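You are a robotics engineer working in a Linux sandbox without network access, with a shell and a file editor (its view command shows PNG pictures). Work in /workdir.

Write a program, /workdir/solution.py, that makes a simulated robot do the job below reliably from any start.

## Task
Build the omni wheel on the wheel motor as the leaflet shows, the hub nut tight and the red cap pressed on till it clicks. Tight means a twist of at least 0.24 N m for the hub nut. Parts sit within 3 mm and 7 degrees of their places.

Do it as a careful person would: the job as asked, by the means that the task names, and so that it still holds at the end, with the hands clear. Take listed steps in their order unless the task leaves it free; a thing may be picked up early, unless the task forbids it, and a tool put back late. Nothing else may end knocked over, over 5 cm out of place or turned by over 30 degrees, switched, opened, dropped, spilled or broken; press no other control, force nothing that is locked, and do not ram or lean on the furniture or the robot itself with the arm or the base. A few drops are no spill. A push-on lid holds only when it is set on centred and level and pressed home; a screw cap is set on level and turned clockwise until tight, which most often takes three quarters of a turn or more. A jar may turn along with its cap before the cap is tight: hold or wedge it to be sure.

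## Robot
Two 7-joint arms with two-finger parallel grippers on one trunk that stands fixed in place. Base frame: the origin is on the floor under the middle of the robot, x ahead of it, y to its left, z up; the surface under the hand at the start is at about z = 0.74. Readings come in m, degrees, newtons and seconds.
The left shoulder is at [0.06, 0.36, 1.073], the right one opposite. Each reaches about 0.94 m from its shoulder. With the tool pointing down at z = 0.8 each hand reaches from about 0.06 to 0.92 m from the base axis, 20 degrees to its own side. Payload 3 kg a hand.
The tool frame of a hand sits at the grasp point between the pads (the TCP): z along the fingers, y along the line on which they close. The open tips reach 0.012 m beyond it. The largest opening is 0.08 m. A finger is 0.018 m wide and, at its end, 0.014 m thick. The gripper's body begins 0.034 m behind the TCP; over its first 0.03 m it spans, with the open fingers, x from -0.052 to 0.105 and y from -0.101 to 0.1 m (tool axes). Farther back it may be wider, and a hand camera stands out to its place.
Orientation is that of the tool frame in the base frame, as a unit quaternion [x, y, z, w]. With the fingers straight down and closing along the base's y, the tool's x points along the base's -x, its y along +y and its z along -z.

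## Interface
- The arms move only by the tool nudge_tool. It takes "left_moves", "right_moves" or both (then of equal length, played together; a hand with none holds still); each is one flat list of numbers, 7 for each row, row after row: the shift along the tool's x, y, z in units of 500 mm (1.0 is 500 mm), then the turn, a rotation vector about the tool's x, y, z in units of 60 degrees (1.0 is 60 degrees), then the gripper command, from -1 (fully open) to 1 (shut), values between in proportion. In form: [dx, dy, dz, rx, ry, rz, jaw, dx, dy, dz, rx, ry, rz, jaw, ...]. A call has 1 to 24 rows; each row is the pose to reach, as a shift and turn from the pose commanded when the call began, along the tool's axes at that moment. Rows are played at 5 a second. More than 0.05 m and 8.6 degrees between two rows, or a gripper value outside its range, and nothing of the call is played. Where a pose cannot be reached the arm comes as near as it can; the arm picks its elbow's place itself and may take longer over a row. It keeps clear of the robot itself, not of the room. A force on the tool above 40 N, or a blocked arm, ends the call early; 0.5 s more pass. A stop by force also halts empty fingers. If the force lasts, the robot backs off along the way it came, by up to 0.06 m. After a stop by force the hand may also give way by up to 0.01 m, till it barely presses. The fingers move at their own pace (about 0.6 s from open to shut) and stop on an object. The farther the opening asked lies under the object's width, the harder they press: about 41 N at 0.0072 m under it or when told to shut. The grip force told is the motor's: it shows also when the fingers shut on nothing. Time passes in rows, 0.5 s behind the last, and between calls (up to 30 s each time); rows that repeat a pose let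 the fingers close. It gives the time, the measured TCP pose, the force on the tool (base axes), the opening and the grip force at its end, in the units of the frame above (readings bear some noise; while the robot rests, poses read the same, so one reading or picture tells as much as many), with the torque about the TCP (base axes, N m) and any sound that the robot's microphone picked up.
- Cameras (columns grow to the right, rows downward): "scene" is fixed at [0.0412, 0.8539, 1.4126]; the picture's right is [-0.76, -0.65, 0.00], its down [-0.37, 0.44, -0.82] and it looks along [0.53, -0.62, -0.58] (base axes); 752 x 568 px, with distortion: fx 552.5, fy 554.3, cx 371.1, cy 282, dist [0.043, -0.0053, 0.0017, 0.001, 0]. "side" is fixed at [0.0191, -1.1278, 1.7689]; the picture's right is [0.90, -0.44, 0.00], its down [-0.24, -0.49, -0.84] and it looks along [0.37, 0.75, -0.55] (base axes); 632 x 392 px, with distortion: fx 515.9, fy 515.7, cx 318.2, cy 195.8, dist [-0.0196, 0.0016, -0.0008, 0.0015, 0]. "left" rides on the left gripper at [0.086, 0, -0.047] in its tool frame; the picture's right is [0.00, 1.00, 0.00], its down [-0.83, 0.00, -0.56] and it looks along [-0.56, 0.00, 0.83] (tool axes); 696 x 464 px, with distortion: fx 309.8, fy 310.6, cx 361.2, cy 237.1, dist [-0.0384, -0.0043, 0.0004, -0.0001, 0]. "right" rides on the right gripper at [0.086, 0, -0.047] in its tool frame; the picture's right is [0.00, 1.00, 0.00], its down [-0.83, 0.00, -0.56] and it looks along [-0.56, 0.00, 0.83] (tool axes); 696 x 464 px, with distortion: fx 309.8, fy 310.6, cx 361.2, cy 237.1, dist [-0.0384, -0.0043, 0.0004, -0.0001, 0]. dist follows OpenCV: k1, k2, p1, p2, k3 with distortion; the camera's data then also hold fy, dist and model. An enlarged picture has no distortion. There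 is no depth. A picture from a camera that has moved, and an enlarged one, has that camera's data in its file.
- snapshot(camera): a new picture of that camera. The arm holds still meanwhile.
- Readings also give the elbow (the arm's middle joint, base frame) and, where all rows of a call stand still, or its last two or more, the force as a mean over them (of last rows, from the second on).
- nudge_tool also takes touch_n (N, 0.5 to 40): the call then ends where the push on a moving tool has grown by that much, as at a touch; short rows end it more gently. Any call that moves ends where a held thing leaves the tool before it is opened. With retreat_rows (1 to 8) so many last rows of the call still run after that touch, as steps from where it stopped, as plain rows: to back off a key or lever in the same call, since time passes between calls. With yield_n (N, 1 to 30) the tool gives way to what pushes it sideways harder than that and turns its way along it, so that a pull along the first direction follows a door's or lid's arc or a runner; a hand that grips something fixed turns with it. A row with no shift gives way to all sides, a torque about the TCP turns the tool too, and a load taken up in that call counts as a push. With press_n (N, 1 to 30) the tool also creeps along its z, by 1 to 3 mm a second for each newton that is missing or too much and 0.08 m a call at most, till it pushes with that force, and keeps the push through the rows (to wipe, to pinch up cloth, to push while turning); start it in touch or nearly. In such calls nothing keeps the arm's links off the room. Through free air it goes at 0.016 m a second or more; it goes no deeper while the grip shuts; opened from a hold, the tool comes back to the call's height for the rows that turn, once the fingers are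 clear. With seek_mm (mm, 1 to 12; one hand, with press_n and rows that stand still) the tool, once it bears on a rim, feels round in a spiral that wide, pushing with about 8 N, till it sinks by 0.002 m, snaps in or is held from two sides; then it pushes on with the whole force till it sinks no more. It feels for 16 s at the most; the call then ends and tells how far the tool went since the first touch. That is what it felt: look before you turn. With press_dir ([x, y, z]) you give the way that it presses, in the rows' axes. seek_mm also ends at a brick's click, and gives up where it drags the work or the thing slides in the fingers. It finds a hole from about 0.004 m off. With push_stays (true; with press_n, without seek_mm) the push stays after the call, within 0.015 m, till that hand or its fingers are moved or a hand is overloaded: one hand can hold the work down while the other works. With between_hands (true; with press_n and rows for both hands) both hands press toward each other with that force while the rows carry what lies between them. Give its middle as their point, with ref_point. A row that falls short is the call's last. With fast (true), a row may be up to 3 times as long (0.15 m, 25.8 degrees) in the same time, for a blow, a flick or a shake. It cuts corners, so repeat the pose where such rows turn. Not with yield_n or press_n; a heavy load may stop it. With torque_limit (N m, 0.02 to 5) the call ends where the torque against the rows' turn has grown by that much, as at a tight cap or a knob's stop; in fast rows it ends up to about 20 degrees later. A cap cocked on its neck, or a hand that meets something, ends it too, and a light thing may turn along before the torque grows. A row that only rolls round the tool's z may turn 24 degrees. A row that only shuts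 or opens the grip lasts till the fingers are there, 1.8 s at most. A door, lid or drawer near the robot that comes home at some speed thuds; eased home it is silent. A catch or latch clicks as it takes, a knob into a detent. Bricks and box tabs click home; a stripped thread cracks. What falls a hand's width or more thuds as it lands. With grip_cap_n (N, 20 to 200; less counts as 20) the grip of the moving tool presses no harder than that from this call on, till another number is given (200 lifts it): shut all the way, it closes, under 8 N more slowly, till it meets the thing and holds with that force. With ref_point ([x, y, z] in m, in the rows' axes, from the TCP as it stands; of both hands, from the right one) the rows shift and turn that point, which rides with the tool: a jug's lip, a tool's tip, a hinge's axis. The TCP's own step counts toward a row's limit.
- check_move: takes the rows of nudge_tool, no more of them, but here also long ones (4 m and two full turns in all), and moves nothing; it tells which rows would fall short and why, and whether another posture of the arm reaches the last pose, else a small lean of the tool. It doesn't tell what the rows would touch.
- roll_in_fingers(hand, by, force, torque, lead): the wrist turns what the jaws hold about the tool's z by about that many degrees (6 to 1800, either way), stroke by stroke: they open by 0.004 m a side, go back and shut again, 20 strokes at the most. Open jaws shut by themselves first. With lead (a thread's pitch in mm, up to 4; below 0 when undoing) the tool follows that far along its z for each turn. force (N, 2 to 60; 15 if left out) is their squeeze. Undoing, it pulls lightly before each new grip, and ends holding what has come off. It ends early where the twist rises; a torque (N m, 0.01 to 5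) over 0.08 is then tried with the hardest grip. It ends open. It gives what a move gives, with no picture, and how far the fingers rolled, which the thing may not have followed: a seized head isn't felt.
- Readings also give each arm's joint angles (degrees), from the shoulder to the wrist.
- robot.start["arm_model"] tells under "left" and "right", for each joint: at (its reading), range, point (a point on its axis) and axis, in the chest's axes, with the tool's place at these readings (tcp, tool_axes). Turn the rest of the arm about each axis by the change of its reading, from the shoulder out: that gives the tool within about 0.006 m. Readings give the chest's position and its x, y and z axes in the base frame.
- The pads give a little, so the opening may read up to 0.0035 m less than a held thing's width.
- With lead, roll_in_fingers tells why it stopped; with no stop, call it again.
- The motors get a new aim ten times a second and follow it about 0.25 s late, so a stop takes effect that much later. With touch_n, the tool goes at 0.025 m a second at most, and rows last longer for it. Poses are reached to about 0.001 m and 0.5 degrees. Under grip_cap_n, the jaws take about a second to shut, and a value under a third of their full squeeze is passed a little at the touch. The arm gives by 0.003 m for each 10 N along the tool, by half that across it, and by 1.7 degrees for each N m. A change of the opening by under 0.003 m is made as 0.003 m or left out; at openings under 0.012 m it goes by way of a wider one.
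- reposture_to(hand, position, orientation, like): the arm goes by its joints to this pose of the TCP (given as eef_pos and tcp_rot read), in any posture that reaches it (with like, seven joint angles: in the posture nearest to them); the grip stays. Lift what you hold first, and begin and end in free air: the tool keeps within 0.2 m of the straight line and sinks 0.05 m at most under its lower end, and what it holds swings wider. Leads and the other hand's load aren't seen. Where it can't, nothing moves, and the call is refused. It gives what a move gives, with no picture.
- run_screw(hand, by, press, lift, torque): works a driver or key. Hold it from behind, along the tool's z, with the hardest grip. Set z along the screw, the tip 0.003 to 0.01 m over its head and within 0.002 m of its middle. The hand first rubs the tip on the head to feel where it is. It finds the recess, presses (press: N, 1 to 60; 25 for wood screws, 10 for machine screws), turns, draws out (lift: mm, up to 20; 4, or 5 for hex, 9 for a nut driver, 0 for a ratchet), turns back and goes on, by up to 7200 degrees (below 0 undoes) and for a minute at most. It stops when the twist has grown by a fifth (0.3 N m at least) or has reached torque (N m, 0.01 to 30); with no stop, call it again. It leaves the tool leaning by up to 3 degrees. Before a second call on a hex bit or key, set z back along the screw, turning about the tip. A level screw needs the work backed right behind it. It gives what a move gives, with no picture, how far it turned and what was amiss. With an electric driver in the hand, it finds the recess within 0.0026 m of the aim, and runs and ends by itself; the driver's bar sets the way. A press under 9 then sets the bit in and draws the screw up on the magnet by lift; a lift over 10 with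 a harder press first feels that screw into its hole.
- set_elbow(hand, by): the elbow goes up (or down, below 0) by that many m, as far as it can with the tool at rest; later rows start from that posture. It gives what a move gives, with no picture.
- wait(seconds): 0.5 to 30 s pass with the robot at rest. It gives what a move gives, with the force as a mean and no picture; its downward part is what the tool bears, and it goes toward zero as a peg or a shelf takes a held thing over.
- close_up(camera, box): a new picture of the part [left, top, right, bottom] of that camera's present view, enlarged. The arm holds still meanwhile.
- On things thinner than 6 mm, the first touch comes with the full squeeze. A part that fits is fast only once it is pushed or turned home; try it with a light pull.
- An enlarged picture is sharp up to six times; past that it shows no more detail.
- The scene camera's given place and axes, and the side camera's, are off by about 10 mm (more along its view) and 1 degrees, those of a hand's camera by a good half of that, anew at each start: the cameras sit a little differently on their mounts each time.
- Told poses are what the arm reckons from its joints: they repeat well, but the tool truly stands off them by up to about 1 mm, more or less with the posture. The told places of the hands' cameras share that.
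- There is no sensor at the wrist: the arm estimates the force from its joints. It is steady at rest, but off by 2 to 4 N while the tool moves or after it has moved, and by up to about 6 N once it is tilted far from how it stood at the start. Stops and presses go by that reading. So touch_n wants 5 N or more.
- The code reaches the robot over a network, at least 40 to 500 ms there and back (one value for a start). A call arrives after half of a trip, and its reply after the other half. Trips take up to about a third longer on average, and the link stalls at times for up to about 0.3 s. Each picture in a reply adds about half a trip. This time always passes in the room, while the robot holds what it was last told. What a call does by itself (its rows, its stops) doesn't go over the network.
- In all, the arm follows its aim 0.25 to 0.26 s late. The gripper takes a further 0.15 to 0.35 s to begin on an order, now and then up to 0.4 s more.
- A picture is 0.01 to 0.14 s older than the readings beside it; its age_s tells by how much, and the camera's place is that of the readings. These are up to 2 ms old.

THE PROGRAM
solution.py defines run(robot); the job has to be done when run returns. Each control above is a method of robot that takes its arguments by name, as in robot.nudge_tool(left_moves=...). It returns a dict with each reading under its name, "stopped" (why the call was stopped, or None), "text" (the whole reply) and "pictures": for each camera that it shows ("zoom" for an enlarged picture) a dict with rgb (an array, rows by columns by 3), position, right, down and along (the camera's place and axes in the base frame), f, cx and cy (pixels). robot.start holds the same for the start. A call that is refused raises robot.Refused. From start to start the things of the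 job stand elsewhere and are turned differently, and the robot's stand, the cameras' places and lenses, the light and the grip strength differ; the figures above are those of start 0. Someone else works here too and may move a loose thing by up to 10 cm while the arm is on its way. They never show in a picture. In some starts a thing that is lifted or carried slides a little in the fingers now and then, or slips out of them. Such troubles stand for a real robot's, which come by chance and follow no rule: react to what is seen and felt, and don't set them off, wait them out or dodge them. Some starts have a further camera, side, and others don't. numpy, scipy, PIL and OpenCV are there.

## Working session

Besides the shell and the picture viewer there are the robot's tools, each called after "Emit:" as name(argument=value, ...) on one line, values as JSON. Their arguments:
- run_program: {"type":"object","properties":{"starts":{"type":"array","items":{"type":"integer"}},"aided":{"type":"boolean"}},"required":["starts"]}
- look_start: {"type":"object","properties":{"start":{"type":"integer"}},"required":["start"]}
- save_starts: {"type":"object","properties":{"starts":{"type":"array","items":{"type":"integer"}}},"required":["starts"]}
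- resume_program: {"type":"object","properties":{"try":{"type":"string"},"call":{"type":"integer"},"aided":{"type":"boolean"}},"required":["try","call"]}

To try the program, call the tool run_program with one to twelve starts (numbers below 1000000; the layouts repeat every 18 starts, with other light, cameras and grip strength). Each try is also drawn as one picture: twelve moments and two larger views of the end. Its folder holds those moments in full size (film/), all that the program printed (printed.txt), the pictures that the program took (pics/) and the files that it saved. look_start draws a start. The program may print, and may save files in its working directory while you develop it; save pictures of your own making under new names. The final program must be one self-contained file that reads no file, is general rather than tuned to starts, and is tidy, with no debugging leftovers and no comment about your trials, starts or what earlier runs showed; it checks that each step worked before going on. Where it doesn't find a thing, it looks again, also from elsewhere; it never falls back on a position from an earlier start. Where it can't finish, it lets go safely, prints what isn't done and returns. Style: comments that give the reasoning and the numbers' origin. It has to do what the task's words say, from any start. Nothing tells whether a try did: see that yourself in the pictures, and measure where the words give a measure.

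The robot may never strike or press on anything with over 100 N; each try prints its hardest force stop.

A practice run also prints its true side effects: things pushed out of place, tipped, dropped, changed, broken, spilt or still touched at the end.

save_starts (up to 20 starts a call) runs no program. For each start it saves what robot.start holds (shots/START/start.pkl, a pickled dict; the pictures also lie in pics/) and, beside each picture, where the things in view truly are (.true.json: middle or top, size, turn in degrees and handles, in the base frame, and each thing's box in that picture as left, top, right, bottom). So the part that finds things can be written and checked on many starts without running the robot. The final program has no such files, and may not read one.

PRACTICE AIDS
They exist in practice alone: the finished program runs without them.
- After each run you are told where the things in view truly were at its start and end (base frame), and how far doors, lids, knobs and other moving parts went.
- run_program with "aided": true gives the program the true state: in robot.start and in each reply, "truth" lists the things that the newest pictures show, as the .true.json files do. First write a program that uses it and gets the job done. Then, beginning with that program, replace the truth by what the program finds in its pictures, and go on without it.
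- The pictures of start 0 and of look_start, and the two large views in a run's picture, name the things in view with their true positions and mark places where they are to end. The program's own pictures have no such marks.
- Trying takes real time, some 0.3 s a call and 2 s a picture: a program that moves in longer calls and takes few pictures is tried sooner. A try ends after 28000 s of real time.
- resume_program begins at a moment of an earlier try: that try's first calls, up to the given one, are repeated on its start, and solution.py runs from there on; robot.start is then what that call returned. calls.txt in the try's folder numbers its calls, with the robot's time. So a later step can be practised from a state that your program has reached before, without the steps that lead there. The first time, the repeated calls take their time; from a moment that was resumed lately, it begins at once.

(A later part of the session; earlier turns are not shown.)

View /workdir/runs/017_start0/film.png

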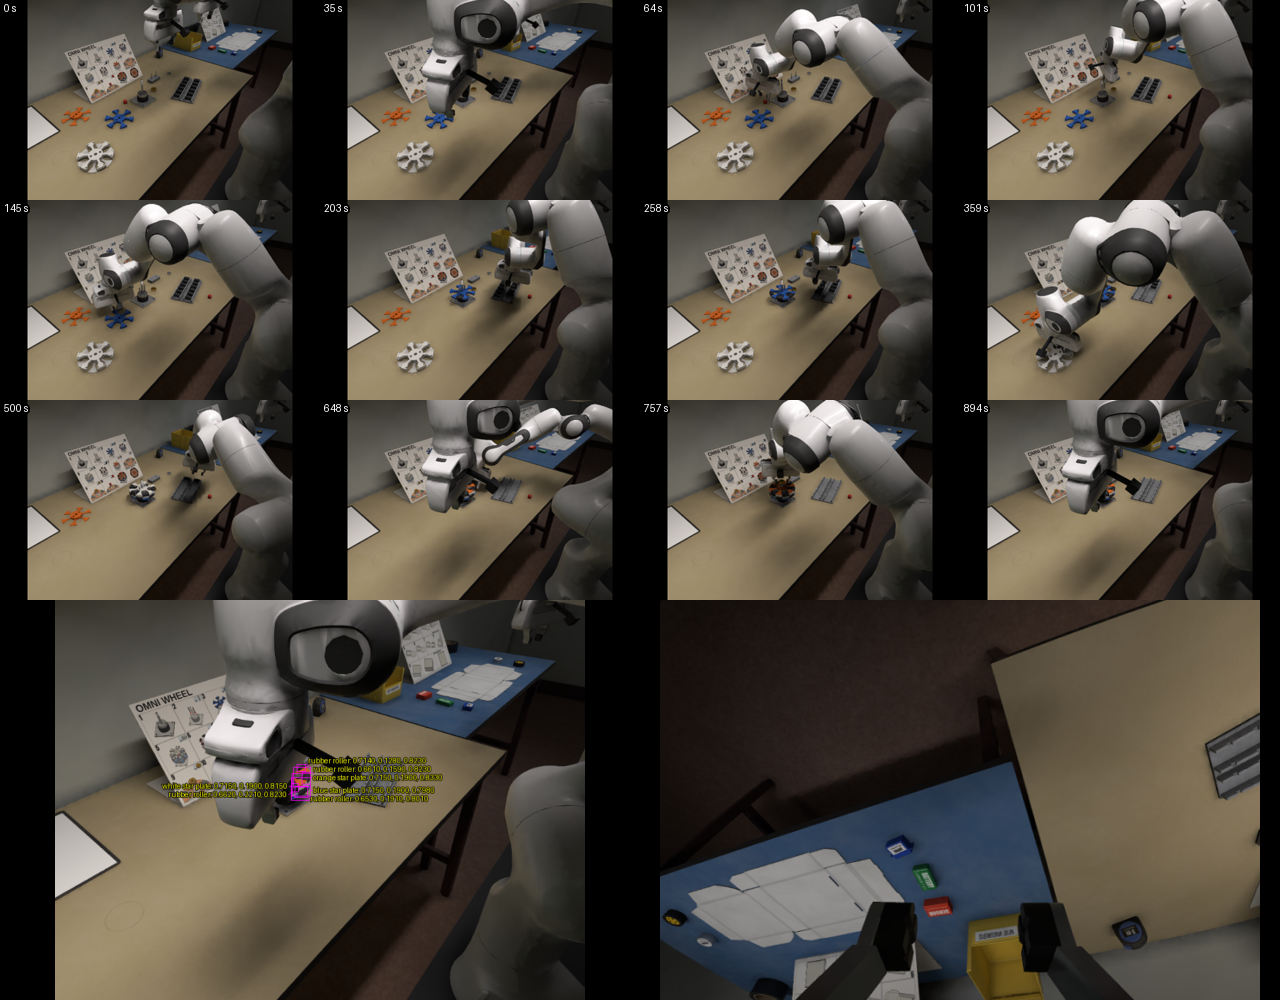

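```bash
cd /workdir; cat src/c_parts.py | head -120; grep -n -A22 "STEP white plate" runs/017_start2/notes.txt | cut -c1-190
```

```text
# --------------------------------------------------------------------------
# The kit and the hand. Sizes in mm, triangulated from enlarged pictures.
# A thing's origin is the middle of its underside, z up; rollers and dowels
# have theirs in the centre, z along the axis. x runs through the dowel holes.
# --------------------------------------------------------------------------

FLANGE_TOP = 52.0
THREAD_START = 107.3
SHAFT_TOP = 138.0
DOWEL_RADIUS_ON_HUB = 19.0
DOWEL_HALF = 28.0
ROLLER_CIRCLE = 62.0    # from the shaft to a roller's axis
ROLLER_RADIUS = 11.0
PLATE_HEIGHT = {"blue plate": 12.0, "white plate": 22.0, "orange plate": 14.0}
FIRST_SPOKE = {"blue plate": 0, "white plate": 30, "orange plate": 30}  # of the top star, degrees from x
RING_HEIGHT = {"spacer": 10.0, "nut": 14.0, "cap": 20.0}
RING_WIDTH = {"spacer": 28.0, "nut": 34.0, "cap": 22.0}


def motor_shape():
    shape = Shape(2.5).box(-54.8, 54.8, -54.8, 54.8, 0, 8, edges_at=(0, 8))
    for x in (-44, 44):
        for y in (-44, 44):
            shape.ring(4, 8.6, x, y)
    shape.lathe([(31.8, 8), (31.8, 34)]).ring(31.8, 8)
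    shape.lathe([(27.9, 37.8), (27.9, FLANGE_TOP)]).ring(27.9, 37.8).ring(27.9, FLANGE_TOP)
    for side in (-1, 1):
        shape.ring(4.2, FLANGE_TOP, side * DOWEL_RADIUS_ON_HUB)
    shape.lathe([(6, FLANGE_TOP), (6, THREAD_START)]).ring(6, THREAD_START)
    return shape.lathe([(4.9, THREAD_START + 1), (4.9, SHAFT_TOP - 1)]).ring(3.8, SHAFT_TOP)


def add_star(shape, first, z0, z1, notched):
    """Six spokes: a 9 mm neck, then a head whose sides run along the 38 mm gap for a roller."""
    def by_gap(out, side):
        return tuple(carry(turn("z", 30), [out, -side, 0])[:2])

    def mirrored(corners):
        return [(x, -y) for x, y in corners]

    root, knee, corner, tip = (28.65, 4.47), by_gap(42.2, 19.2), by_gap(69.4, 19.2), (72.05, 0)
    notch = [by_gap(59.2, 19.2), by_gap(59.2, 24.9), by_gap(65, 24.9), by_gap(65, 19.2)] if notched else []
    for k in range(6):
        frame = turn("z", first + 60 * k)
        for corners, z in (([root, knee, corner, tip], z0), ([root, knee, *notch, corner, tip], z1)):
            shape.outline(corners, [z], frame).outline(mirrored(corners), [z], frame)
        shape.box(25, 50, -4.47, 4.47, z0, z1, frame=frame)
        shape.solid([*mirrored([knee, corner]), tip, corner, knee], z0, z1, frame)


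def plate_shape(name):
    top = PLATE_HEIGHT[name]
    shape = Shape().lathe([(29, 0), (29, top)]).ring(29, 0).ring(29, top)
    for z in (0, top):
        shape.ring(6.4, z).ring(4.5, z, DOWEL_RADIUS_ON_HUB).ring(4.5, z, -DOWEL_RADIUS_ON_HUB)
    if name != "orange plate":  # a thick star with notches for the rollers' pins
        add_star(shape, FIRST_SPOKE[name], top - 11.8, top - 0.1, True)
    if name != "blue plate":    # a thin star that closes the notches of the plate below
        add_star(shape, 0 if name == "white plate" else 30, 0, 4, False)
    return shape


def roller_shape():
    shape = Shape(1.2).lathe([(ROLLER_RADIUS - 2.3 * t * t, 18 * t) for t in np.linspace(-1, 1, 7)])
    shape.lathe([(2, -23.7), (2, -18)]).lathe([(2, 18), (2, 23.7)])
    return shape.ring(8.7, -18).ring(8.7, 18).ring(1.7, -23.9).ring(1.7, 23.9)


def dowel_shape():
    shape = Shape(1.2).lathe([(4, 1.2 - DOWEL_HALF), (4, DOWEL_HALF - 1.2)])
    for end in (-1, 1):
        shape.ring(4, end * (DOWEL_HALF - 1.2)).ring(2.9, end * DOWEL_HALF)
    return shape


def spacer_shape():
    return Shape(1.2).lathe([(14, 0), (14, 10)]).ring(14, 0.6).ring(14, 9.4).ring(6.4, 9.8).ring(6.4, 0.2)


def nut_shape():
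    """A knurled disc on a collar."""
    shape = Shape(1.2).lathe([(9.7, 0), (9.7, 5)]).lathe([(17, 5), (17, 14)])
    return shape.ring(9.7, 0).ring(17, 5).ring(17, 14).ring(5.35, 14).ring(5.35, 0)


def cap_shape():
    return Shape(1.2).lathe([(10.9, 0), (10.9, 17)]).ring(10.9, 0.2).ring(10.2, 19.3)


def wheel_shape():
    """The room that the finished wheel takes, in the motor's frame."""
    return Shape(3).ring(73, 52).ring(73, 68).ring(73, 88).ring(64, 94).ring(29, 100).lathe([(29, 52), (29, 100)])


def rack_shape():
    shape = Shape(4).box(-66, 66, -129.6, 129.6, 0, 4.8, edges_at=(0, 4.8))
    for x in (-56.2, -11.8, 11.8, 56.2):
        shape.box(x - 3, x + 3, -129.6, 129.6, 4.8, 20.5, edges_at=[20.5])
    return shape


def block_shape():
    return Shape().box(-42, 42, -20, 20, 0, 19.6, edges_at=(0, 4.2, 19.6)).ring(4.8, 19.6, -22).ring(4.8, 19.6, 22)


def leaflet_shape():
    """An A3 sheet at 60 degrees, with the wedge under it; the origin is at its foot, x behind."""
    slope = shift(z=4 * MM) @ turn("y", -60)
    shape = Shape(6).outline([(300, 210), (0, 210), (0, -210), (300, -210)], [0], slope)
    shape.cloud = carry(slope, np.mgrid[0:311:10, -210:211:10, 0:1].reshape(3, -1).T * MM)
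    return shape.solid([(-2, 0), (165, 0), (155, 272)], -210, 210, turn("x", 90))


SHAPES = {"motor": motor_shape(), "rack": rack_shape(), "block": block_shape(), "leaflet": leaflet_shape(),
          "roller": roller_shape(), "dowel": dowel_shape(), "cap": cap_shape(),
          "spacer": spacer_shape(), "nut": nut_shape(), "wheel": wheel_shape(),
          **{name: plate_shape(name) for name in PLATE_HEIGHT}}
LYING = turn("y", 90)  # lays a roller along x
128:233 363s STEP white plate
129-233 363s === checkpoint
130-234 363s plan white plate left cost 1.01 of 24 -77/0 -60/0
131-238 370s   confirm 0.87 [557.  484.9 739.9] y72.9 t0.1 moved [-0.5 -0.   0.5]
132-242 377s   grip 9.0 34.5 [-0.3  0.3 -0.2] [0.3 0.9 1. ]
133-247 385s   hold 0.85 [-0.4 -0.1 -0.1  0.1 -0.1 -0. ]
134-248 385s   wheel blue plate 0.82 [664.7 140.4 791.7] y-92.2 t0.0
135-251 394s    TEXT stopped in row 17 (left hand): touch
136-251 394s   in white plate [ 0.3 -0.5  5.9] [-1.   0.6  0.7]
137-255 398s   seated white plate 0.86 [-0.1  0.   6.2 -0.   0.3 -0.3]
138-255 398s TROUBLE the white plate isn't seen in its seat
139-255 398s === checkpoint
140-263 407s   look white plate 0.65 [664.6 140.3 809.6] y89.1 t0.2
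141-264 407s   look white plate 0.39 [664.8 140.2 823.6] y-60.9 t179.7
142-265 407s   look white plate 0.14 [662.2 130.3 788.3] y153.9 t4.9
143-266 407s   look white plate 0.26 [652.8 121.4 737.4] y-28.1 t172.6
144-267 407s   look white plate 0.13 [686.4 115.3 762.5] y144.9 t9.1
145-270 428s   second white plate 0.63 [664.6 140.3 809.7] y89.1 t0.2
146-270 428s FOUND white plate [664.6 140.3 809.7] y89.1 t0.2 None
147-271 428s plan white plate left cost 1.05 of 33 -61/0 -60/0
148-275 441s   confirm 0.85 [664.4 140.6 809.5] y89.1 t0.2 moved [-0.2  0.3 -0.3]
149-279 448s   grip 8.6 33.8 [ 0.2 -0.1 -0.7] [ 0.5  2.2 -0.5]
150-284 453s   hold 0.84 [-1.1 -0.2  0.3  0.4 -0.1 -0.1]
```

```bash
cd /workdir; for s in 0 1 2 3 4 5 6 7; do echo "== $s"; grep -E "  in (white|orange|blue|spacer|nut|cap)|in2|seated (white|orange|blue|spacer|nut|cap)|nut at|roll " runs/017_start$s/notes.txt | cut -c1-120; done
```

```text
== 0
112 167s   in blue plate [0.3 0.3 1.2] [1.2 1.1 1.8]
116 171s   seated blue plate 0.86 [-0.4  0.1  1.1 -0.1 -0.1  0.1]
268 376s   in white plate [-0.1 -0.2  4.2] [0.8 1.7 1.5]
272 380s   seated white plate 0.82 [-0.2 -0.4  0.2 -0.1  0.   0.3]
424 590s   in orange plate [0.2 0.1 5.3] [0.1 0.  0.8]
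428 594s   seated orange plate 0.78 [ 0.7  0.4 -0.1  0.  -0.  -0.8]
448 630s   in spacer [-0.  -0.   8.5] [-0.7  2.6  1.5]
451 635s   in2 [-1.1 -0.4  0.9] [-6.  -2.   2.9]
455 640s   seated spacer 0.99 [-0.4  0.1  1.   0.1 -0.1 -0. ]
473 666s   in nut [-0.8 -0.   0.4] [-3.4  1.5  8.1]
477 670s   seated nut 0.85 [-0.7  0.7 -0.1  0.1 -0.3 -0. ]
484 684s   nut at 9.2 0.79 [715.7 188.4 859.1] y89.8 t0.7
487 757s   roll None [-1.5  3.8  0.3] [-0.41 -0.12 -0.13] 0.0507
488 757s   nut at 5.4 0.86 [715.  189.1 855.3] y89.8 t0.0
491 832s   roll None [-0.4  2.2 -1.5] [-0.18 -0.09  0.06] 0.0515
492 832s   nut at 0.9 0.85 [715.2 189.2 850.8] y89.8 t0.1
495 854s   roll the twist at the wrist rose to the torque asked for [ 0.2  2.1 -0.7] [-0.1  -0.03 -0.15] 0.0515
496 854s   nut at 0.7 0.85 [715.  189.3 850.6] y89.8 t0.2
515 882s   in cap [ 0.7 -1.3 -1.3] [-0.6 -1.1  4.3]
521 890s   seated cap 0.70 [-0.2 -0.2 -1.1 -1.2  0.2  0. ]
== 1
94 126s   in blue plate [-0.6  0.1  2.9] [-0.9 -2.9  1.9]
98 129s   seated blue plate 0.86 [-0.8 -0.3  0.5  0.1 -0.   0.3]
249 314s   in white plate [-0.2  0.3  5.7] [ 0.  -1.3 -1.1]
253 317s   seated white plate 0.86 [-0.2  0.3 -0.1 -0.3  0.1 -1.2]
== 2
95 156s   in blue plate [-0.   0.1  1.8] [0.3 0.6 1.1]
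99 161s   seated blue plate 0.87 [ 0.3  0.   1.4 -0.  -0.1 -0.2]
251 394s   in white plate [ 0.3 -0.5  5.9] [-1.   0.6  0.7]
255 398s   seated white plate 0.86 [-0.1  0.   6.2 -0.   0.3 -0.3]
288 462s   in white plate [ 0.6 -0.1  6.2] [0.5 1.1 0.9]
292 466s   seated white plate 0.85 [ 0.2 -0.3  5.9 -0.1  0.1  0.1]
325 532s   in white plate [ 0.3 -0.   5.8] [0.4 0.5 0.1]
329 536s   seated white plate 0.84 [-0.2 -0.   0.5 -0.  -0.  -0.6]
481 772s   in orange plate [ 0.1 -0.4  4.3] [0.  1.7 1.2]
485 777s   seated orange plate 0.74 [-0.2 -0.  -0.2  0.2  0.2 -0.7]
503 808s   in spacer [ 0.  -0.7  0.1] [-0.3  1.5  2.4]
507 812s   seated spacer 0.97 [ 0.6 -0.4  0.5  0.2 -0.   0. ]
525 842s   in nut [ 0.  -0.2  0.1] [0.9 1.6 0.8]
529 846s   seated nut 0.80 [-0.2 -0.   0.2  0.7 -0.2  0. ]
535 853s   nut at 9.6 0.82 [664.9 139.5 859.4] y89.9 t0.6
538 926s   roll None [0.1 0.8 1.1] [ 0.02 -0.03  0.09] 0.0507
539 926s   nut at 5.4 0.86 [664.8 140.1 855.2] y89.9 t0.3
542 1002s   roll None [ 0.9  0.5 -0.5] [0.04 0.03 0.11] 0.0507
543 1002s   nut at 1.2 0.81 [665.2 139.6 851. ] y89.9 t0.2
546 1024s   roll the twist at the wrist rose to the torque asked for [0.1 1.3 0. ] [-0.17 -0.04  0.04] 0.0507
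547 1024s   nut at 1.1 0.83 [665.  140.6 850.9] y89.9 t0.5
566 1054s   in cap [-0.1 -1.2 -2. ] [-1.5  0.8  3.5]
572 1062s   seated cap 0.74 [ 0.1 -0.1 -0.8 -2.6  1.5 -0. ]
== 3
112 180s   in blue plate [-0.3 -0.5  0.8] [-0.9  0.   0.1]
116 185s   seated blue plate 0.89 [-0.4 -0.1  0.8  0.1 -0.1 -0.1]
267 405s   in white plate [0.7 0.3 3.1] [1.4 1.2 0.5]
271 409s   seated white plate 0.87 [ 0.2  0.3  0.  -0.2  0.2  0.5]
466 718s   in orange plate [0.3 0.5 5.4] [1.5 0.2 1.1]
470 722s   seated orange plate 0.93 [-0.3 -0.  -0.5 -0.1 -0.1 -1. ]
488 751s   in spacer [-0.1 -0.2  0.4] [0.1 0.6 1.4]
492 755s   seated spacer 0.99 [-0.5 -0.2  0.5 -0.  -0.   0. ]
510 783s   in nut [ 0.   0.3 -0.1] [ 1.2 -0.1  1.4]
514 787s   seated nut 0.81 [-0.1  0.5 -0.2  1.1  0.1  0. ]
520 794s   nut at 9.7 0.80 [565.1  40.  859.5] y90.0 t0.4
523 864s   roll None [ 0.2 -1.   0. ] [ 0.43 -0.2  -0.03] 0.0508
524 864s   nut at 5.3 0.83 [564.7  40.1 855.1] y90.0 t0.3
527 938s   roll None [ 0.9 -0.3  0.5] [ 0.34 -0.02  0.03] 0.0505
528 938s   nut at 0.6 0.84 [564.7  40.5 850.5] y90.0 t0.7
531 959s   roll the twist at the wrist rose to the torque asked for [ 0.1  0.6 -0.4] [ 0.06 -0.23  0.06] 0.0505
532 959s   nut at 0.4 0.85 [564.9  39.5 850.3] y90.0 t1.0
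551 990s   in cap [1.4 0.2 5.4] [ 4.5  1.4 -1. ]
557 998s   seated cap 0.66 [-0.4  0.5 -0.6  0.1 -0.1 -0. ]
== 4
96 151s   in blue plate [ 0.2 -0.7  1. ] [-1.5 -0.6  0. ]
100 156s   seated blue plate 0.88 [-0.2  0.2  0.9 -0.1  0.1  0.1]
270 399s   in white plate [ 0.8 -0.  -0.3] [-0.9 -1.2  2. ]
274 404s   seated white plate 0.82 [-0.   0.7  0.  -0.   0.1  0. ]
427 633s   in orange plate [0.1 0.  4.1] [-0.2 -1.8  0.6]
431 638s   seated orange plate 0.77 [ 0.2 -0.2 -0.5  0.2  0.   0.6]
451 675s   in spacer [ 0.  -0.2  6.7] [ 0.3 -0.7  0.4]
454 685s   in2 [-0.4 -0.1  0.1] [-2.6 -3.   5.1]
458 690s   seated spacer 0.96 [-0.5 -0.1  0.3 -0.1 -0.1 -0. ]
477 720s   in nut [-0.2 -0.5 17.2] [ 0.4 -0.2 -0.2]
480 729s   in2 [-0.2 -1.3  0. ] [-1.8  0.4  1.5]
484 733s   seated nut 0.81 [ 0.1 -0.6 -0.3  0.  -0.3 -0. ]
490 739s   nut at 9.8 0.81 [664.2  40.5 859.8] y90.2 t0.5
493 812s   roll None [-0.6  0.7  0. ] [0.03 0.24 0.06] 0.0512
494 812s   nut at 4.9 0.90 [664.3  40.3 854.9] y90.2 t0.6
497 887s   roll None [-0.4  1.4  1.3] [-0.14  0.28  0.14] 0.0505
498 887s   nut at 0.9 0.88 [664.4  40.9 851. ] y90.2 t0.3
501 911s   roll the twist at the wrist rose to the torque asked for [-0.5 -0.6  0.4] [0.11 0.13 0.  ] 0.0517
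502 911s   nut at 0.5 0.85 [664.6  40.7 850.5] y90.2 t0.5
522 946s   in cap [-0.4 -1.2  0.3] [-2.1 -0.6  6.7]
528 954s   seated cap 0.70 [-0.1 -0.7 -1.6  3.6 -2.1 -0. ]
== 5
113 160s   in blue plate [-0.3 -0.1  0.7] [-0.6 -0.2  0.9]
117 164s   seated blue plate 0.88 [-0.2 -0.   0.6  0.1 -0.2 -0.1]
268 357s   in white plate [0.7 0.3 5.3] [0.8 1.3 2.4]
272 360s   seated white plate 0.85 [-0.2  0.7  0.2 -0.2  0.1  0. ]
426 562s   in orange plate [0.2 0.  6.2] [-0.8 -3.9  1.9]
430 565s   seated orange plate 0.92 [ 0.1  0.2  5.7 -0.2  0.3  0. ]
502 713s   in orange plate [ 0.2 -0.1  5.6] [ 0.4 -1.8  0.9]
506 717s   seated orange plate 0.89 [ 0.2 -0.3  5.5  0.  -0.2  0.2]
582 879s   in orange plate [-0.5  0.6  5.5] [ 1.  -1.6  0.6]
586 883s   seated orange plate 0.92 [-0.2  0.2  5.4 -0.1  0.1 -0.2]
663 1056s   in orange plate [0.3 0.3 4.8] [-0.5 -0.5 -2.2]
667 1060s   seated orange plate 0.91 [-0.1 -0.1  2.8 -0.4 -2.3  0.2]
686 1091s   in spacer [-0.2 -0.4 -2.9] [-0.8 -1.2  2.9]
690 1095s   seated spacer 0.90 [-0.6  0.7 -3.4 -2.1  1.2 -0. ]
721 1151s   in nut [-0.6 -0.2 -0.3] [-0.9 -0.9  0. ]
725 1155s   seated nut 0.79 [-0.6 -0.4 -0.7  0.4 -0.1 -0. ]
731 1161s   nut at 10.0 0.80 [614.3  40.7 858.5] y89.9 t0.3
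734 1231s   roll None [-0.4 -1.  -0.2] [ 0.07 -0.09  0.03] 0.0515
735 1231s   nut at 5.5 0.82 [614.4  41.1 853.9] y89.9 t0.0
738 1304s   roll None [ 0.3 -0.8 -0.9] [0.07 0.01 0.14] 0.0508
739 1304s   nut at 0.7 0.81 [614.5  40.6 849.2] y89.9 t0.6
742 1326s   roll the twist at the wrist rose to the torque asked for [ 0.  -1.9 -0.3] [ 0.14 -0.03  0.01] 0.0515
743 1326s   nut at 1.0 0.85 [614.4  40.7 849.4] y89.9 t0.2
762 1352s   in cap [ 0.1  1.1 -1.5] [ 1.7 -0.4  5.5]
768 1360s   seated cap 0.74 [-0.6 -1.1 -1.1  1.  -0.5  0. ]
== 6
96 136s   in blue plate [0.2 0.2 1.4] [0.7 0.3 0.5]
100 140s   seated blue plate 0.90 [ 0.   0.6  1.6 -0.  -0.1 -0.2]
253 343s   in white plate [0.2 0.2 5.8] [1.9 1.2 1.5]
257 347s   seated white plate 0.88 [ 0.3  0.1  6.  -0.1  0.3  0. ]
288 401s   in white plate [ 0.5 -0.1  5.1] [0.3 0.4 1.3]
292 405s   seated white plate 0.86 [-0.  -0.   0.1 -0.1 -0.  -1.1]
444 610s   in orange plate [ 0.1 -0.4  3.2] [-0.8 -0.6  0.3]
448 614s   seated orange plate 0.91 [ 0.2 -0.5  2.9  1.9  1.9  0. ]
== 7
114 161s   in blue plate [-0.  -0.4  1.5] [ 0.2  0.3 -0.2]
118 164s   seated blue plate 0.87 [-0.7  0.2  1.4  0.  -0.1 -0.3]
271 356s   in white plate [ 0.3 -0.3  6.1] [-0.5 -0.9  1.1]
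275 360s   seated white plate 0.85 [-0.1  0.2  6.  -0.2  0.1 -0.2]
305 409s   in white plate [ 0.6 -0.5  0.4] [-2.1  1.   7.3]
309 413s   seated white plate 0.81 [ 0.5 -0.5  0.5  0.  -0.1  0.2]
481 640s   in orange plate [0.1 0.4 5.6] [-1.2 -1.6  1.7]
485 643s   seated orange plate 0.86 [-0.2  0.1  5.6  0.   0.  -0.1]
518 696s   in orange plate [ 0.2 -0.2  5.5] [-0.9  0.1  1. ]
522 700s   seated orange plate 0.89 [ 0.  -0.3  5.4  0.1  0.1  0.5]
555 756s   in orange plate [0.5 0.2 5.3] [-0.8  0.2  0.6]
559 759s   seated orange plate 0.89 [-0.3 -0.1  5.3  0.1  0.   0.1]
592 816s   in orange plate [0.  0.1 5.4] [-0.4 -1.4  2.7]
596 820s   seated orange plate 0.81 [ 0.1 -0.1 -0.1  0.1 -0.  -1.1]
615 850s   in spacer [0.2 0.4 0.4] [-3.5  1.9  5.8]
619 854s   seated spacer 1.00 [-0.  -0.   0.9  0.   0.1  0. ]
638 885s   in nut [0.2 0.2 0.1] [-2.1 -0.7  1.8]
642 889s   seated nut 0.82 [ 0.   0.7 -0.2  0.1  0.   0. ]
648 894s   nut at 9.7 0.79 [714.9  39.8 859.4] y89.9 t0.3
651 962s   roll None [-1.2 -0.6  1.4] [ 0.14 -0.24 -0.19] 0.0516
652 962s   nut at 5.3 0.83 [714.8  40.1 854.9] y89.9 t0.4
655 1035s   roll None [-0.5 -1.2 -0.5] [ 0.21 -0.11 -0.22] 0.0513
656 1035s   nut at 1.0 0.80 [714.8  40.2 850.6] y89.9 t0.4
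659 1055s   roll the twist at the wrist rose to the torque asked for [-1.  -0.2  1.8] [ 0.24 -0.05 -0.2 ] 0.0505
660 1055s   nut at 1.0 0.79 [714.8  40.3 850.7] y89.9 t0.0
679 1080s   in cap [ 0.3 -1.6 -1.3] [ 1.9 -3.6  4.5]
685 1088s   seated cap 0.75 [ 0.1  0.7 -1.6  0.9  0.1  0. ]
```

```bash
cd /workdir; cat dev/seen.py; grep -n -A75 "^376 472s TROUBLE" runs/017_start1/notes.txt | cut -c1-110 | head -40; cat src/e_find.py | sed -n '95,150p'
```

```text
# usage: seen.py RUN COLS n1 n2 ... | pattern
import sys,pickle,cv2,numpy as np,re,glob
ims=[]; cols=int(sys.argv[2]); sel=sys.argv[3:]
for d in sorted(glob.glob('/workdir/runs/'+sys.argv[1])) or [sys.argv[1]]:
  for n,line,b in pickle.load(open(d+'/seen.pkl','rb')):
    if any((s.isdigit() and int(s)==n) or (re.fullmatch(r'\d+-\d+',s) and int(s.split('-')[0])<=n<=int(s.split('-')[1])) or (not s[0].isdigit() and re.search(s,line)) for s in sel):
        im=cv2.imdecode(np.frombuffer(b,np.uint8),1); cv2.putText(im,d.split('/')[-1],(3,im.shape[0]-6),0,.6,(0,255,255),1,cv2.LINE_AA); ims.append(im)
ims=ims[:24]; W=min(696,1600//cols); H=W*2//3
sh=np.zeros((H*((len(ims)+cols-1)//cols),W*cols,3),np.uint8)
for k,i in enumerate(ims): sh[k//cols*H:k//cols*H+H,k%cols*W:k%cols*W+W]=cv2.resize(i,(W,H),interpolation=cv2.INTER_AREA)
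cv2.imwrite('/workdir/dev/s.png',sh); print(len(ims))
198:376 472s TROUBLE the right arm stopped on its way: stopped in row 22 (right hand): the held thing left the
199-376 472s === checkpoint
200-382 476s   look roller 0.31 [ 605.4 -184.9  773.1] y-105.7 t123.6
201-383 476s   look roller 0.34 [ 606.5 -151.9  771.7] y80.9 t66.9
202-384 476s   look roller 0.21 [ 571.5 -169.1  754.5] y8.0 t84.9
203-385 476s   look roller 0.27 [ 635.  -168.3  773.5] y1.6 t84.6
204-389 491s   look roller 0.00 [ 605.  -191.5  720.3] y0.0 t50.0
205-390 491s   look roller 0.00 [718.4 -47.5 749.7] y0.0 t90.0
206-391 491s   look roller 0.38 [714.8 -88.7 734.3] y-70.4 t111.5
207-392 491s   look roller 0.57 [ 565.1 -165.1  733. ] y-176.6 t93.8
208-395 505s   second roller 0.43 [ 558.1 -168.1  728.8] y175.2 t68.1
209-398 510s   second roller 0.06 [691.6 -74.1 760.5] y-85.7 t109.6
210-402 516s   look roller 0.28 [ 605.2 -184.9  772.9] y-105.8 t123.5
211-403 516s   look roller 0.32 [ 605.8 -147.8  779.8] y82.7 t69.0
212-404 516s   look roller 0.27 [ 571.7 -170.9  767.7] y178.0 t85.9
213-405 516s   look roller 0.59 [ 642.8 -177.9  716.2] y176.8 t89.7
214-409 538s   second roller 0.51 [ 637.8 -181.1  711.8] y41.0 t51.9
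215-413 543s   look roller 0.67 [ 603.8 -175.7  734.1] y-96.0 t102.5
216-414 543s   look roller 0.42 [ 575.5 -155.4  761.1] y177.4 t107.8
217-415 543s   look roller 0.45 [696.9  84.1 714.1] y-65.8 t138.3
218-416 543s   look roller 0.44 [464.7 -19.2 733.4] y-10.4 t120.7
219-419 558s   second roller 0.80 [ 603.3 -175.5  736.7] y0.4 t76.7
220-423 569s   second roller 0.31 [695.5  75.4 743.6] y80.4 t66.2
221-427 576s   look roller 0.00 [890.   37.5 749.7] y0.0 t90.0
222-428 576s   look roller 0.00 [ 920.  -115.   749.7] y0.0 t90.0
223-429 576s   look roller 0.00 [925.  -60.  749.7] y0.0 t90.0
224-430 576s   look roller 0.00 [942.5 -97.5 749.7] y0.0 t90.0
225-434 589s   look roller 0.27 [586.4 -33.2 814.8] y98.2 t49.6
226-435 589s   look roller 0.32 [572.4 -14.6 751.2] y-83.0 t90.9
227-436 589s   look roller 0.37 [590.   38.6 813.6] y173.8 t126.3
228-437 589s   look roller 0.27 [517.8  -1.5 869.3] y21.6 t39.3
229-440 606s   second roller 0.17 [587.   35.8 812. ] y165.4 t45.6
230-445 617s   look roller 0.26 [ 594.4 -350.9  788.5] y-100.5 t130.6
231-446 617s   look roller 0.31 [ 602.4 -238.3  769.6] y-104.6 t122.5
232-447 617s   look roller 0.32 [ 598.1 -316.8  774.2] y-102.8 t108.3
233-448 617s   look roller 0.33 [ 563.1 -334.1  764.8] y-178.0 t92.7
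234-453 638s   look roller 0.25 [766.4 274.3 754.7] y-53.9 t99.7
235-454 638s   look roller 0.34 [681.1 212.9 753.8] y-53.8 t94.0
236-455 638s   look roller 0.55 [750.2 243.2 715. ] y119.8 t50.8
237-456 638s   look roller 0.30 [780.6 229.6 732.9] y65.1 t64.4


def turned_to_holes(name, T, views):
    """A star repeats every 60 degrees and the motor's foot every 90; the two dowel holes settle it."""
    holes = Shape(1.0)
    for side in (-1, 1):
        holes.ring(4.4, PLATE_HEIGHT.get(name, FLANGE_TOP) * (T[2, 2] > 0), side * DOWEL_RADIUS_ON_HUB)
    return max((T @ turn("z", yaw) for yaw in ((0, 90) if name == "motor" else (0, 60, 120))),
               key=lambda T: edge_support(holes, T, views, within=0.8 * MM))


# --------------------------------------------------------------------------
# Finding a part by its edges, however it has come to lie
# --------------------------------------------------------------------------

def middle_of(kind):
    return UP * {**PLATE_HEIGHT, **RING_HEIGHT}.get(kind, 0) * MM / 2


def rests(kind):
    """The ways the part can lie on a level face, each with the turn after which it looks the same."""
    middle = middle_of(kind)
    radius = {"roller": ROLLER_RADIUS, "dowel": 4}.get(kind, RING_WIDTH.get(kind, 0) / 2)
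    on_side = shift(z=radius * MM) @ LYING @ shift(*-middle)
    flipped = shift(*2 * middle) @ turn("x", 180)
    if kind in PLATE_HEIGHT:
        return [(np.eye(4), 60), (flipped, 60)]
    return {"roller": [(on_side, 180)], "dowel": [(on_side, 180), (shift(z=DOWEL_HALF * MM), 0)],
            "spacer": [(np.eye(4), 0), (on_side, 180)]}.get(kind, [(np.eye(4), 0), (flipped, 0), (on_side, 360)])


def attitudes(kind, rest, period, grid, tilts=(0,)):
    """The resting pose turned and tilted about the part's middle, in steps that move its rim by `grid`."""
    middle = carry(rest, middle_of(kind))
    step = np.degrees(1.3 * grid / np.linalg.norm(SHAPES[kind].corners - middle_of(kind), axis=1).max())
    return [shift(*middle) @ turn("z", yaw) @ turn("y", tilt) @ shift(*-middle) @ rest
            for yaw in np.arange(0, max(period, 1), step) for tilt in (tilts if period > 90 else (0,))]


def examine(kind, rough, views, blinds):
    """The part's best pose near the first view's ray through a rough one, and its edge support."""
    middle, grid, fits = carry(rough, middle_of(kind)), 2.5 * MM, []
    ray = unit(middle - views[0].eye)
    depths = np.arange(-0.04, 0.041, grid if len(views) > 1 else 0.02)
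    shifts = (disc_of_shifts(3 * grid, grid)[:, None] + depths[:, None] * ray).reshape(-1, 3)
    for rest, period in rests(kind):
        guesses = [shift(*(middle - carry(rest, middle_of(kind)))) @ T
                   for T in attitudes(kind, rest, period, grid, (0, -20, 20, -40, 40))]
        fits.append(search(SHAPES[kind], guesses, shifts, grid, views, leeway([5] * 3, [8] * 3), blinds))
    T, support = max(fits, key=lambda found: found[1])
    if kind in PLATE_HEIGHT:
        T = turned_to_holes(kind, T, views)
    T, support = fit(SHAPES[kind], T, views, leeway([3] * 3, [8] * 3), blinds, 4 * MM)
    if kind not in PLATE_HEIGHT:  # any spin about a round part's axis will do; the grips want x downward
        T = T @ turn("z", heading(-T[2, :2]))
    return T, support
```

```bash
cd /workdir; cat src/b_shape.py src/d_fit.py
```

```text
# --------------------------------------------------------------------------
# Shapes: the edges that a thing shows and the convex solids that hide them
# --------------------------------------------------------------------------

class Shape:
    """Built in millimetres, kept in metres. `spacing` is the gap between edge samples."""

    def __init__(self, spacing=2.0):
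        self.spacing = spacing
        self.points = np.zeros((0, 3))
        self.tangents = np.zeros((0, 3))
        self.cones = []   # (frame, heights, radii, slope): their outline depends on the eye
        self.solids = []  # rows (normal, offset); inside where normal . p < offset in every row
        self.corners = np.zeros((0, 3))  # of the solids

    def _edge(self, points, tangents, frame):
        frame = np.eye(4) if frame is None else frame
        self.points = np.r_[self.points, carry(frame, points * MM)]
        self.tangents = np.r_[self.tangents, unit(tangents) @ frame[:3, :3].T]

    def _fractions(self, length, least=2):
        n = max(least, int(length / self.spacing + 0.37))
        return (np.arange(n) + 0.5) / n

    def line(self, a, b, frame=None):
        a, b = np.array(a, float), np.array(b, float)
        t = self._fractions(np.linalg.norm(b - a))[:, None]
        self._edge(a + t * (b - a), np.tile(b - a, (len(t), 1)), frame)
        return self

    def ring(self, radius, z, x=0.0, y=0.0, frame=None):
        a = 2 * np.pi * self._fractions(2 * np.pi * radius, 16)
        self._edge(np.c_[x + radius * np.cos(a), y + radius * np.sin(a), np.full(len(a), z)],
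                   np.c_[-np.sin(a), np.cos(a), np.zeros(len(a))], frame)
        return self

    def solid(self, corners, z0, z1, frame=None):
        """A prism over an anticlockwise convex polygon, without edges."""
        frame = np.eye(4) if frame is None else frame
        corners = np.array(corners, float) * MM
        along = unit(np.roll(corners, -1, 0) - corners)
        normals = np.r_[np.c_[along[:, 1], -along[:, 0], np.zeros(len(along))], [UP, -UP]]
        offsets = np.r_[(normals[:-2, :2] * corners).sum(1), z1 * MM, -z0 * MM]
        normals = normals @ frame[:3, :3].T
        self.solids.append(np.c_[normals, offsets + normals @ frame[:3, 3]])
        for z in (z0, z1):
            self.corners = np.r_[self.corners, carry(frame, np.c_[corners, np.full(len(corners), z * MM)])]
        return self

    def outline(self, corners, heights, frame=None):
        """An open polygon's edges at each of the heights."""
        for z in heights:
            for a, b in zip(corners, corners[1:]):
                self.line((*a, z), (*b, z), frame)
        return self

    def box(self, x0, x1, y0, y1, z0, z1, edges_at=(), frame=None):
        corners = [(x0, y0), (x1, y0), (x1, y1), (x0, y1)]
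        return self.solid(corners, z0, z1, frame).outline(corners + corners[:1], edges_at, frame)

    def lathe(self, profile, frame=None):
        """A round body from (radius, z) pairs with rising z."""
        a = np.arange(16) * np.pi / 8
        for (r0, z0), (r1, z1) in zip(profile, profile[1:]):
            t = self._fractions(z1 - z0)
            self.cones.append((np.eye(4) if frame is None else frame, (z0 + t * (z1 - z0)) * MM,
                               (r0 + t * (r1 - r0)) * MM, (r1 - r0) / (z1 - z0)))
            self.solid(min(r0, r1) * np.c_[np.cos(a), np.sin(a)], z0, z1, frame)
        return self

    def add(self, other, frame, edges=True):
        if edges:
            self._edge(other.points / MM, other.tangents, frame)
            self.cones += [(frame @ own, *rest) for own, *rest in other.cones]
        for planes in other.solids:
            normals = planes[:, :3] @ frame[:3, :3].T
            self.solids.append(np.c_[normals, planes[:, 3] + normals @ frame[:3, 3]])
        self.corners = np.r_[self.corners, carry(frame, other.corners)]
        return self

    @cached_property
    def cloud(self):
        """Points all over the shape, no two in one 3 mm cell, to keep a hand clear of."""
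        a = np.arange(12) * np.pi / 6
        rounds = [carry(frame, np.c_[np.outer(r, np.cos(a)).ravel(), np.outer(r, np.sin(a)).ravel(), np.repeat(z, 12)])
                  for frame, z, r, _ in self.cones]
        points = np.concatenate([self.corners, self.points, *rounds])
        return points[np.unique(np.rint(points / (3 * MM)), axis=0, return_index=True)[1]]

    def edges_from(self, eye):
        """Sharp edges and the outlines of round bodies, for an eye in the shape's own frame."""
        points, tangents = [self.points], [self.tangents]
        for frame, z, r, slope in self.cones:
            e = carry(inv(frame), eye)
            graze = (r[0] + slope * (e[2] - z[0])) / max(np.hypot(e[0], e[1]), 1e-9)
            if abs(graze) < 0.95:
                for a in np.arctan2(e[1], e[0]) + np.arccos(graze) * np.array([1, -1]):
                    along = frame[:3, :3] @ unit(np.array([slope * np.cos(a), slope * np.sin(a), 1]))
                    points.append(carry(frame, np.c_[r * np.cos(a), r * np.sin(a), z]))
                    tangents.append(np.tile(along, (len(z), 1)))
        return np.concatenate(points), np.concatenate(tangents)

    def hides(self, points, eye):
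        """Which points lie behind a solid. Solids shrink by 0.1 mm so as not to hide their own edges."""
        hidden = np.zeros(len(points), bool)
        passing = np.linalg.norm(np.cross(eye, unit(points - eye)), axis=1)
        if passing.min(initial=np.inf) > np.linalg.norm(self.corners, axis=1).max(initial=0):
            return hidden
        for planes in self.solids:
            out_point = points @ planes[:, :3].T - planes[:, 3] + 0.1 * MM
            out_eye = planes[:, :3] @ eye - planes[:, 3] + 0.1 * MM
            rows = np.flatnonzero(~hidden & ~((out_point > 0) & (out_eye > 0)).any(1))
            out_point = out_point[rows]
            crossing = out_point / (out_point - out_eye + 1e-15)
            enter = np.where(out_point > 0, crossing, 0).max(1)
            leave = np.where(out_eye > 0, crossing, 1).min(1)
            hidden[rows] = enter < leave
        return hidden

    def distance(self, points):
        """A lower bound of each point's distance from the solids, negative inside."""
        least = np.full(len(points), np.inf)
        for planes in self.solids:
            least = np.minimum(least, (points @ planes[:, :3].T - planes[:, 3]).max(1))
        return least


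# --------------------------------------------------------------------------
# Fitting shapes to pictures
# --------------------------------------------------------------------------

class View:
    """An undistorted picture with its camera's pose (x right, y down, z along)."""

    def __init__(self, picture):
        self.f, self.centre = picture["f"], np.array([picture["cx"], picture["cy"]])
        self.rgb = np.ascontiguousarray(picture["rgb"])
        self.size = np.array(self.rgb.shape[1::-1])
        if picture.get("dist") is not None:
            ideal = np.array([[self.f, 0, self.centre[0]], [0, self.f, self.centre[1]], [0, 0, 1]])
            lens = ideal.copy()
            lens[1, 1] = picture.get("fy", self.f)
            maps = cv2.initUndistortRectifyMap(lens, np.array(picture["dist"], float), None, ideal,
                                               tuple(self.size.tolist()), cv2.CV_32FC1)
            self.rgb = cv2.remap(self.rgb, *maps, cv2.INTER_CUBIC, borderMode=cv2.BORDER_REPLICATE)
        axes = Rotation.from_matrix(np.c_[picture["right"], picture["down"], picture["along"]])
        self.camera = pose(axes.as_matrix(), picture["position"])
        self.blinds = []  # (shape, pose) of what is known to stand in the way
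        self._slopes = None

    @property
    def eye(self):
        return self.camera[:3, 3]

    def project(self, points):
        local = (np.asarray(points) - self.eye) @ self.camera[:3, :3]
        depth = np.maximum(local[..., 2], 1e-3)
        return self.f * local[..., :2] / depth[..., None] + self.centre, depth

    def inside(self, pixels, margin=4):
        return ((pixels > margin) & (pixels < self.size - 1 - margin)).all(-1)

    def sees(self, points, blinds=()):
        seen = self.inside(self.project(points)[0])
        for shape, T in [*self.blinds, *blinds]:
            back = inv(T)
            seen[seen] = ~shape.hides(carry(back, points[seen]), carry(back, self.eye))
        return seen

    def slopes(self):
        """Gradients (x, y) of brightness and two hues, in units of the picture's own grain.

        Dividing by the light round about makes an edge in a shadow count like one in full light."""
        if self._slopes is None:
            fine = cv2.GaussianBlur(self.rgb.astype(np.float32), (0, 0), 1.0)
            light = cv2.GaussianBlur(fine, (0, 0), 10) + 25
            mix = np.float32([[0.33, 0.34, 0.33], [0.5, 0, -0.5], [-0.25, 0.5, -0.25]])
            gx, gy = (cv2.transform(cv2.Sobel(fine, cv2.CV_32F, *d, scale=0.125) / light, mix)
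                      for d in ((1, 0), (0, 1)))
            grain = 1.5 * np.median(np.abs(gx[::3, ::3]), axis=(0, 1)) + 0.0012
            self._slopes = gx / grain, gy / grain
        return self._slopes


def sample(image, pixels):
    """Bilinear look-up of a two-dimensional array of pixel positions."""
    return cv2.remap(image, np.asarray(pixels, np.float32), None, cv2.INTER_LINEAR)


def visible_edges(shape, T, view, blinds=()):
    """The shape's edge samples that the view can see: points, pixels, normals, pixels a metre."""
    points, tangents = shape.edges_from(carry(inv(T), view.eye))
    points, tangents = carry(T, points), tangents @ T[:3, :3].T
    seen = view.sees(points, [*blinds, (shape, T)])
    points, tangents = points[seen], tangents[seen]
    pixels, depth = view.project(points)
    along = unit(view.project(points + 1e-4 * tangents)[0] - pixels)
    return points, pixels, np.c_[-along[:, 1], along[:, 0]], view.f / depth


def match_edges(view, pixels, normals, reach):
    """For each sample the offset of the best picture edge along its normal, and a weight 0..1."""
    span = int(min(2 * reach.max(), 60)) + 2
    offsets = np.arange(-span, span + 1.0)
    along = np.c_[normals[:, 1], -normals[:, 0]]
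    line = pixels[:, None] + offsets[:, None] * normals[:, None]
    gx, gy = (sum(sample(g, line + side * along[:, None]) for side in (-2, 0, 2)) / 3
              for g in view.slopes())
    nx, ny = normals[:, 0, None, None], normals[:, 1, None, None]
    across = np.linalg.norm(gx * nx + gy * ny, axis=2)
    skew = np.linalg.norm(gy * nx - gx * ny, axis=2)[:, 1:-1]
    before, here, after = across[:, :-2], across[:, 1:-1], across[:, 2:]
    # An edge is a peak of 2.5 grains or more that runs the model's way within about 27 degrees.
    peak = (here >= before) & (here > after) & (here > 2.5) & (here > 2 * skew)
    merit = peak * np.sqrt(here) * np.exp(-0.5 * (offsets[1:-1] / reach[:, None]) ** 2)
    best = np.arange(len(pixels)), merit.argmax(1)
    before, here, after = before[best], here[best], after[best]
    fine = 0.5 * (after - before) / np.maximum(2 * here - before - after, 1e-6)
    return (offsets[1:-1][best[1]] + np.clip(fine, -0.5, 0.5),
            (merit[best] > 0.1) * np.minimum(here / 8, 1))


def edge_equations(shape, T, view, blinds, reach):
    """One round of matching: points, d(offset)/d(point), offsets (px), weights, pixels a metre."""
    points, pixels, normals, scale = visible_edges(shape, T, view, blinds)
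    if not len(points):
        return points, points, scale, scale, scale
    offset, weight = match_edges(view, pixels, normals, np.maximum(reach * scale, 1.2))
    lean = ((pixels - view.centre) * normals).sum(1) / view.f
    return points, (np.c_[normals, -lean] * scale[:, None]) @ view.camera[:3, :3].T, offset, weight, scale


def robust_solve(rows, offset, weight, width, so_far):
    """The step that explains the offsets, outliers beyond `width` fading out (Cauchy).

    The unknowns are scaled so that `so_far` plus the step is expected within one.
    Neighbouring samples share their errors, so each counts a quarter."""
    step = np.zeros(rows.shape[1])
    for _ in range(6):
        w = 0.25 * weight / (width ** 2 + (offset - rows @ step) ** 2)
        step = np.linalg.solve((rows.T * w) @ rows + np.eye(len(step)), (rows.T * w) @ offset - so_far)
    return step


def leeway(shifts, turns, axes=None):
    """How far a pose may be off: mm along and degrees about the given axes."""
    spread = np.diag(np.r_[np.multiply(shifts, MM), np.radians(turns)])
    return spread if axes is None else np.kron(np.eye(2), axes[:3, :3]) @ spread


def edge_support(shape, T, views, blinds=(), within=0.35 * MM):
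    """The share of the shape's visible edges that the pictures bear out."""
    hits = []
    for view in views:
        _, _, offset, weight, scale = edge_equations(shape, T, view, blinds, within)
        hits.append((weight > 0) & (np.abs(offset) < np.maximum(within * scale, 1.0)))
    hits = np.concatenate(hits)
    return hits.sum() / max(len(hits), 20)


def fit(shape, T, views, spread, blinds=(), reach=2 * MM):
    """The pose near T whose edges lie on the pictures', and its edge support."""
    total = np.zeros(6)
    for size in np.geomspace(reach, 0.3 * MM, 6):
        points, pull, offset, weight, scale = map(np.concatenate, zip(
            *(edge_equations(shape, T, view, blinds, size) for view in views)))
        if len(points) < 8:
            return T, 0.0
        rows = np.c_[pull, np.cross(points - T[:3, 3], pull)] @ spread
        step = robust_solve(rows, offset, weight, np.maximum(0.5 * size * scale, 0.5), total)
        total += step
        T = nudged(T, spread @ step)
    return T, edge_support(shape, T, views, blinds)


def edge_maps(view, blur):
    """For eight directions, how much of an edge lies within about `blur` pixels of each pixel."""
    gx, gy = view.slopes()
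    xx, xy, yy = (gx * gx).sum(2), (gx * gy).sum(2), (gy * gy).sum(2)
    strength = np.clip((np.sqrt(xx + yy) - 3) / 8, 0, 1)
    direction = np.arctan2(2 * xy, xx - yy)
    maps = []
    for k in range(8):
        agree = np.clip((np.cos(direction - k * np.pi / 4) - 0.6) / 0.3, 0, 1)
        grown = cv2.dilate(np.float32(strength * agree), np.ones((2 * int(blur / 2) + 1,) * 2, np.uint8))
        maps.append(cv2.GaussianBlur(grown, (0, 0), max(blur / 2, 0.5)))
    return np.array(maps)


def sweep(shape, guesses, shifts, grid, views, blinds=(), keep=3):
    """The best few of all guesses moved by all shifts, by the edges near them. `grid`: their spacing."""
    maps = [edge_maps(view, 0.7 * grid * view.f / view.project(guesses[0][:3, 3])[1].clip(0.04)) for view in views]
    ranked = []
    for T in guesses:
        merit = np.zeros(len(shifts))
        for view, edges in zip(views, maps):
            points, _, normals, _ = visible_edges(shape, T, view, blinds)
            thin = slice(None, None, len(points) // 250 + 1)
            kind = np.rint(np.arctan2(normals[thin, 1], normals[thin, 0]) * 8 / np.pi).astype(int) % 8
            pixels = view.project(points[thin] + shifts[:, None])[0]
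            u, v = np.moveaxis(np.rint(pixels).clip(0, view.size - 1).astype(int), 2, 0)
            merit += (edges[kind, v, u] * view.inside(pixels)).sum(1) / (len(kind) + 10)
        for _ in range(keep):
            best = merit.argmax()
            if merit[best] > 0:
                ranked.append((merit[best], shift(*shifts[best]) @ T))
            merit[np.linalg.norm(shifts - shifts[best], axis=1) < 2.5 * grid] = 0
    return [T for _, T in sorted(ranked, key=lambda item: -item[0])[:keep]]


def disc_of_shifts(radius, grid, axes=np.eye(3)[:2]):
    line = np.arange(-int(radius / grid), int(radius / grid) + 1) * grid
    flat = np.stack(np.meshgrid(line, line), -1).reshape(-1, 2)
    return flat[np.linalg.norm(flat, axis=1) <= radius + 1e-9] @ axes


def search(shape, guesses, shifts, grid, views, spread, blinds=(), keep=3):
    """Sweep, then fit the best few; the winner's pose and edge support."""
    fits = [fit(shape, T, views, spread, blinds, grid) for T in sweep(shape, guesses, shifts, grid, views, blinds, keep)]
    return max(fits, key=lambda found: found[1], default=(guesses[0], 0.0))


def without_edges_of(things, view):
    """A copy of the view in which only those edges are left that the known things don't account for."""
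    gx, gy = view.slopes()
    direction = np.arctan2(2 * (gx * gy).sum(2), (gx * gx - gy * gy).sum(2))
    known = np.zeros((8, *direction.shape), np.uint8)
    for shape, T in things:
        _, pixels, normals, scale = visible_edges(shape, T, view, things)
        for pixel, (nx, ny), per_mm in zip(pixels, normals, scale * MM):
            ends = np.rint(pixel + np.outer([-0.5, 0.5], [ny, -nx]) * shape.spacing * per_mm).astype(int).tolist()
            cv2.line(known[round(np.arctan2(ny, nx) * 8 / np.pi) % 8], *map(tuple, ends), 1, int(2 * per_mm + 3))
    left = ~np.any([known[k] & (np.cos(direction - k * np.pi / 4) > 0.65) for k in range(8)], axis=0)
    view = copy(view)
    view._slopes = gx * left[..., None], gy * left[..., None]
    return view
```

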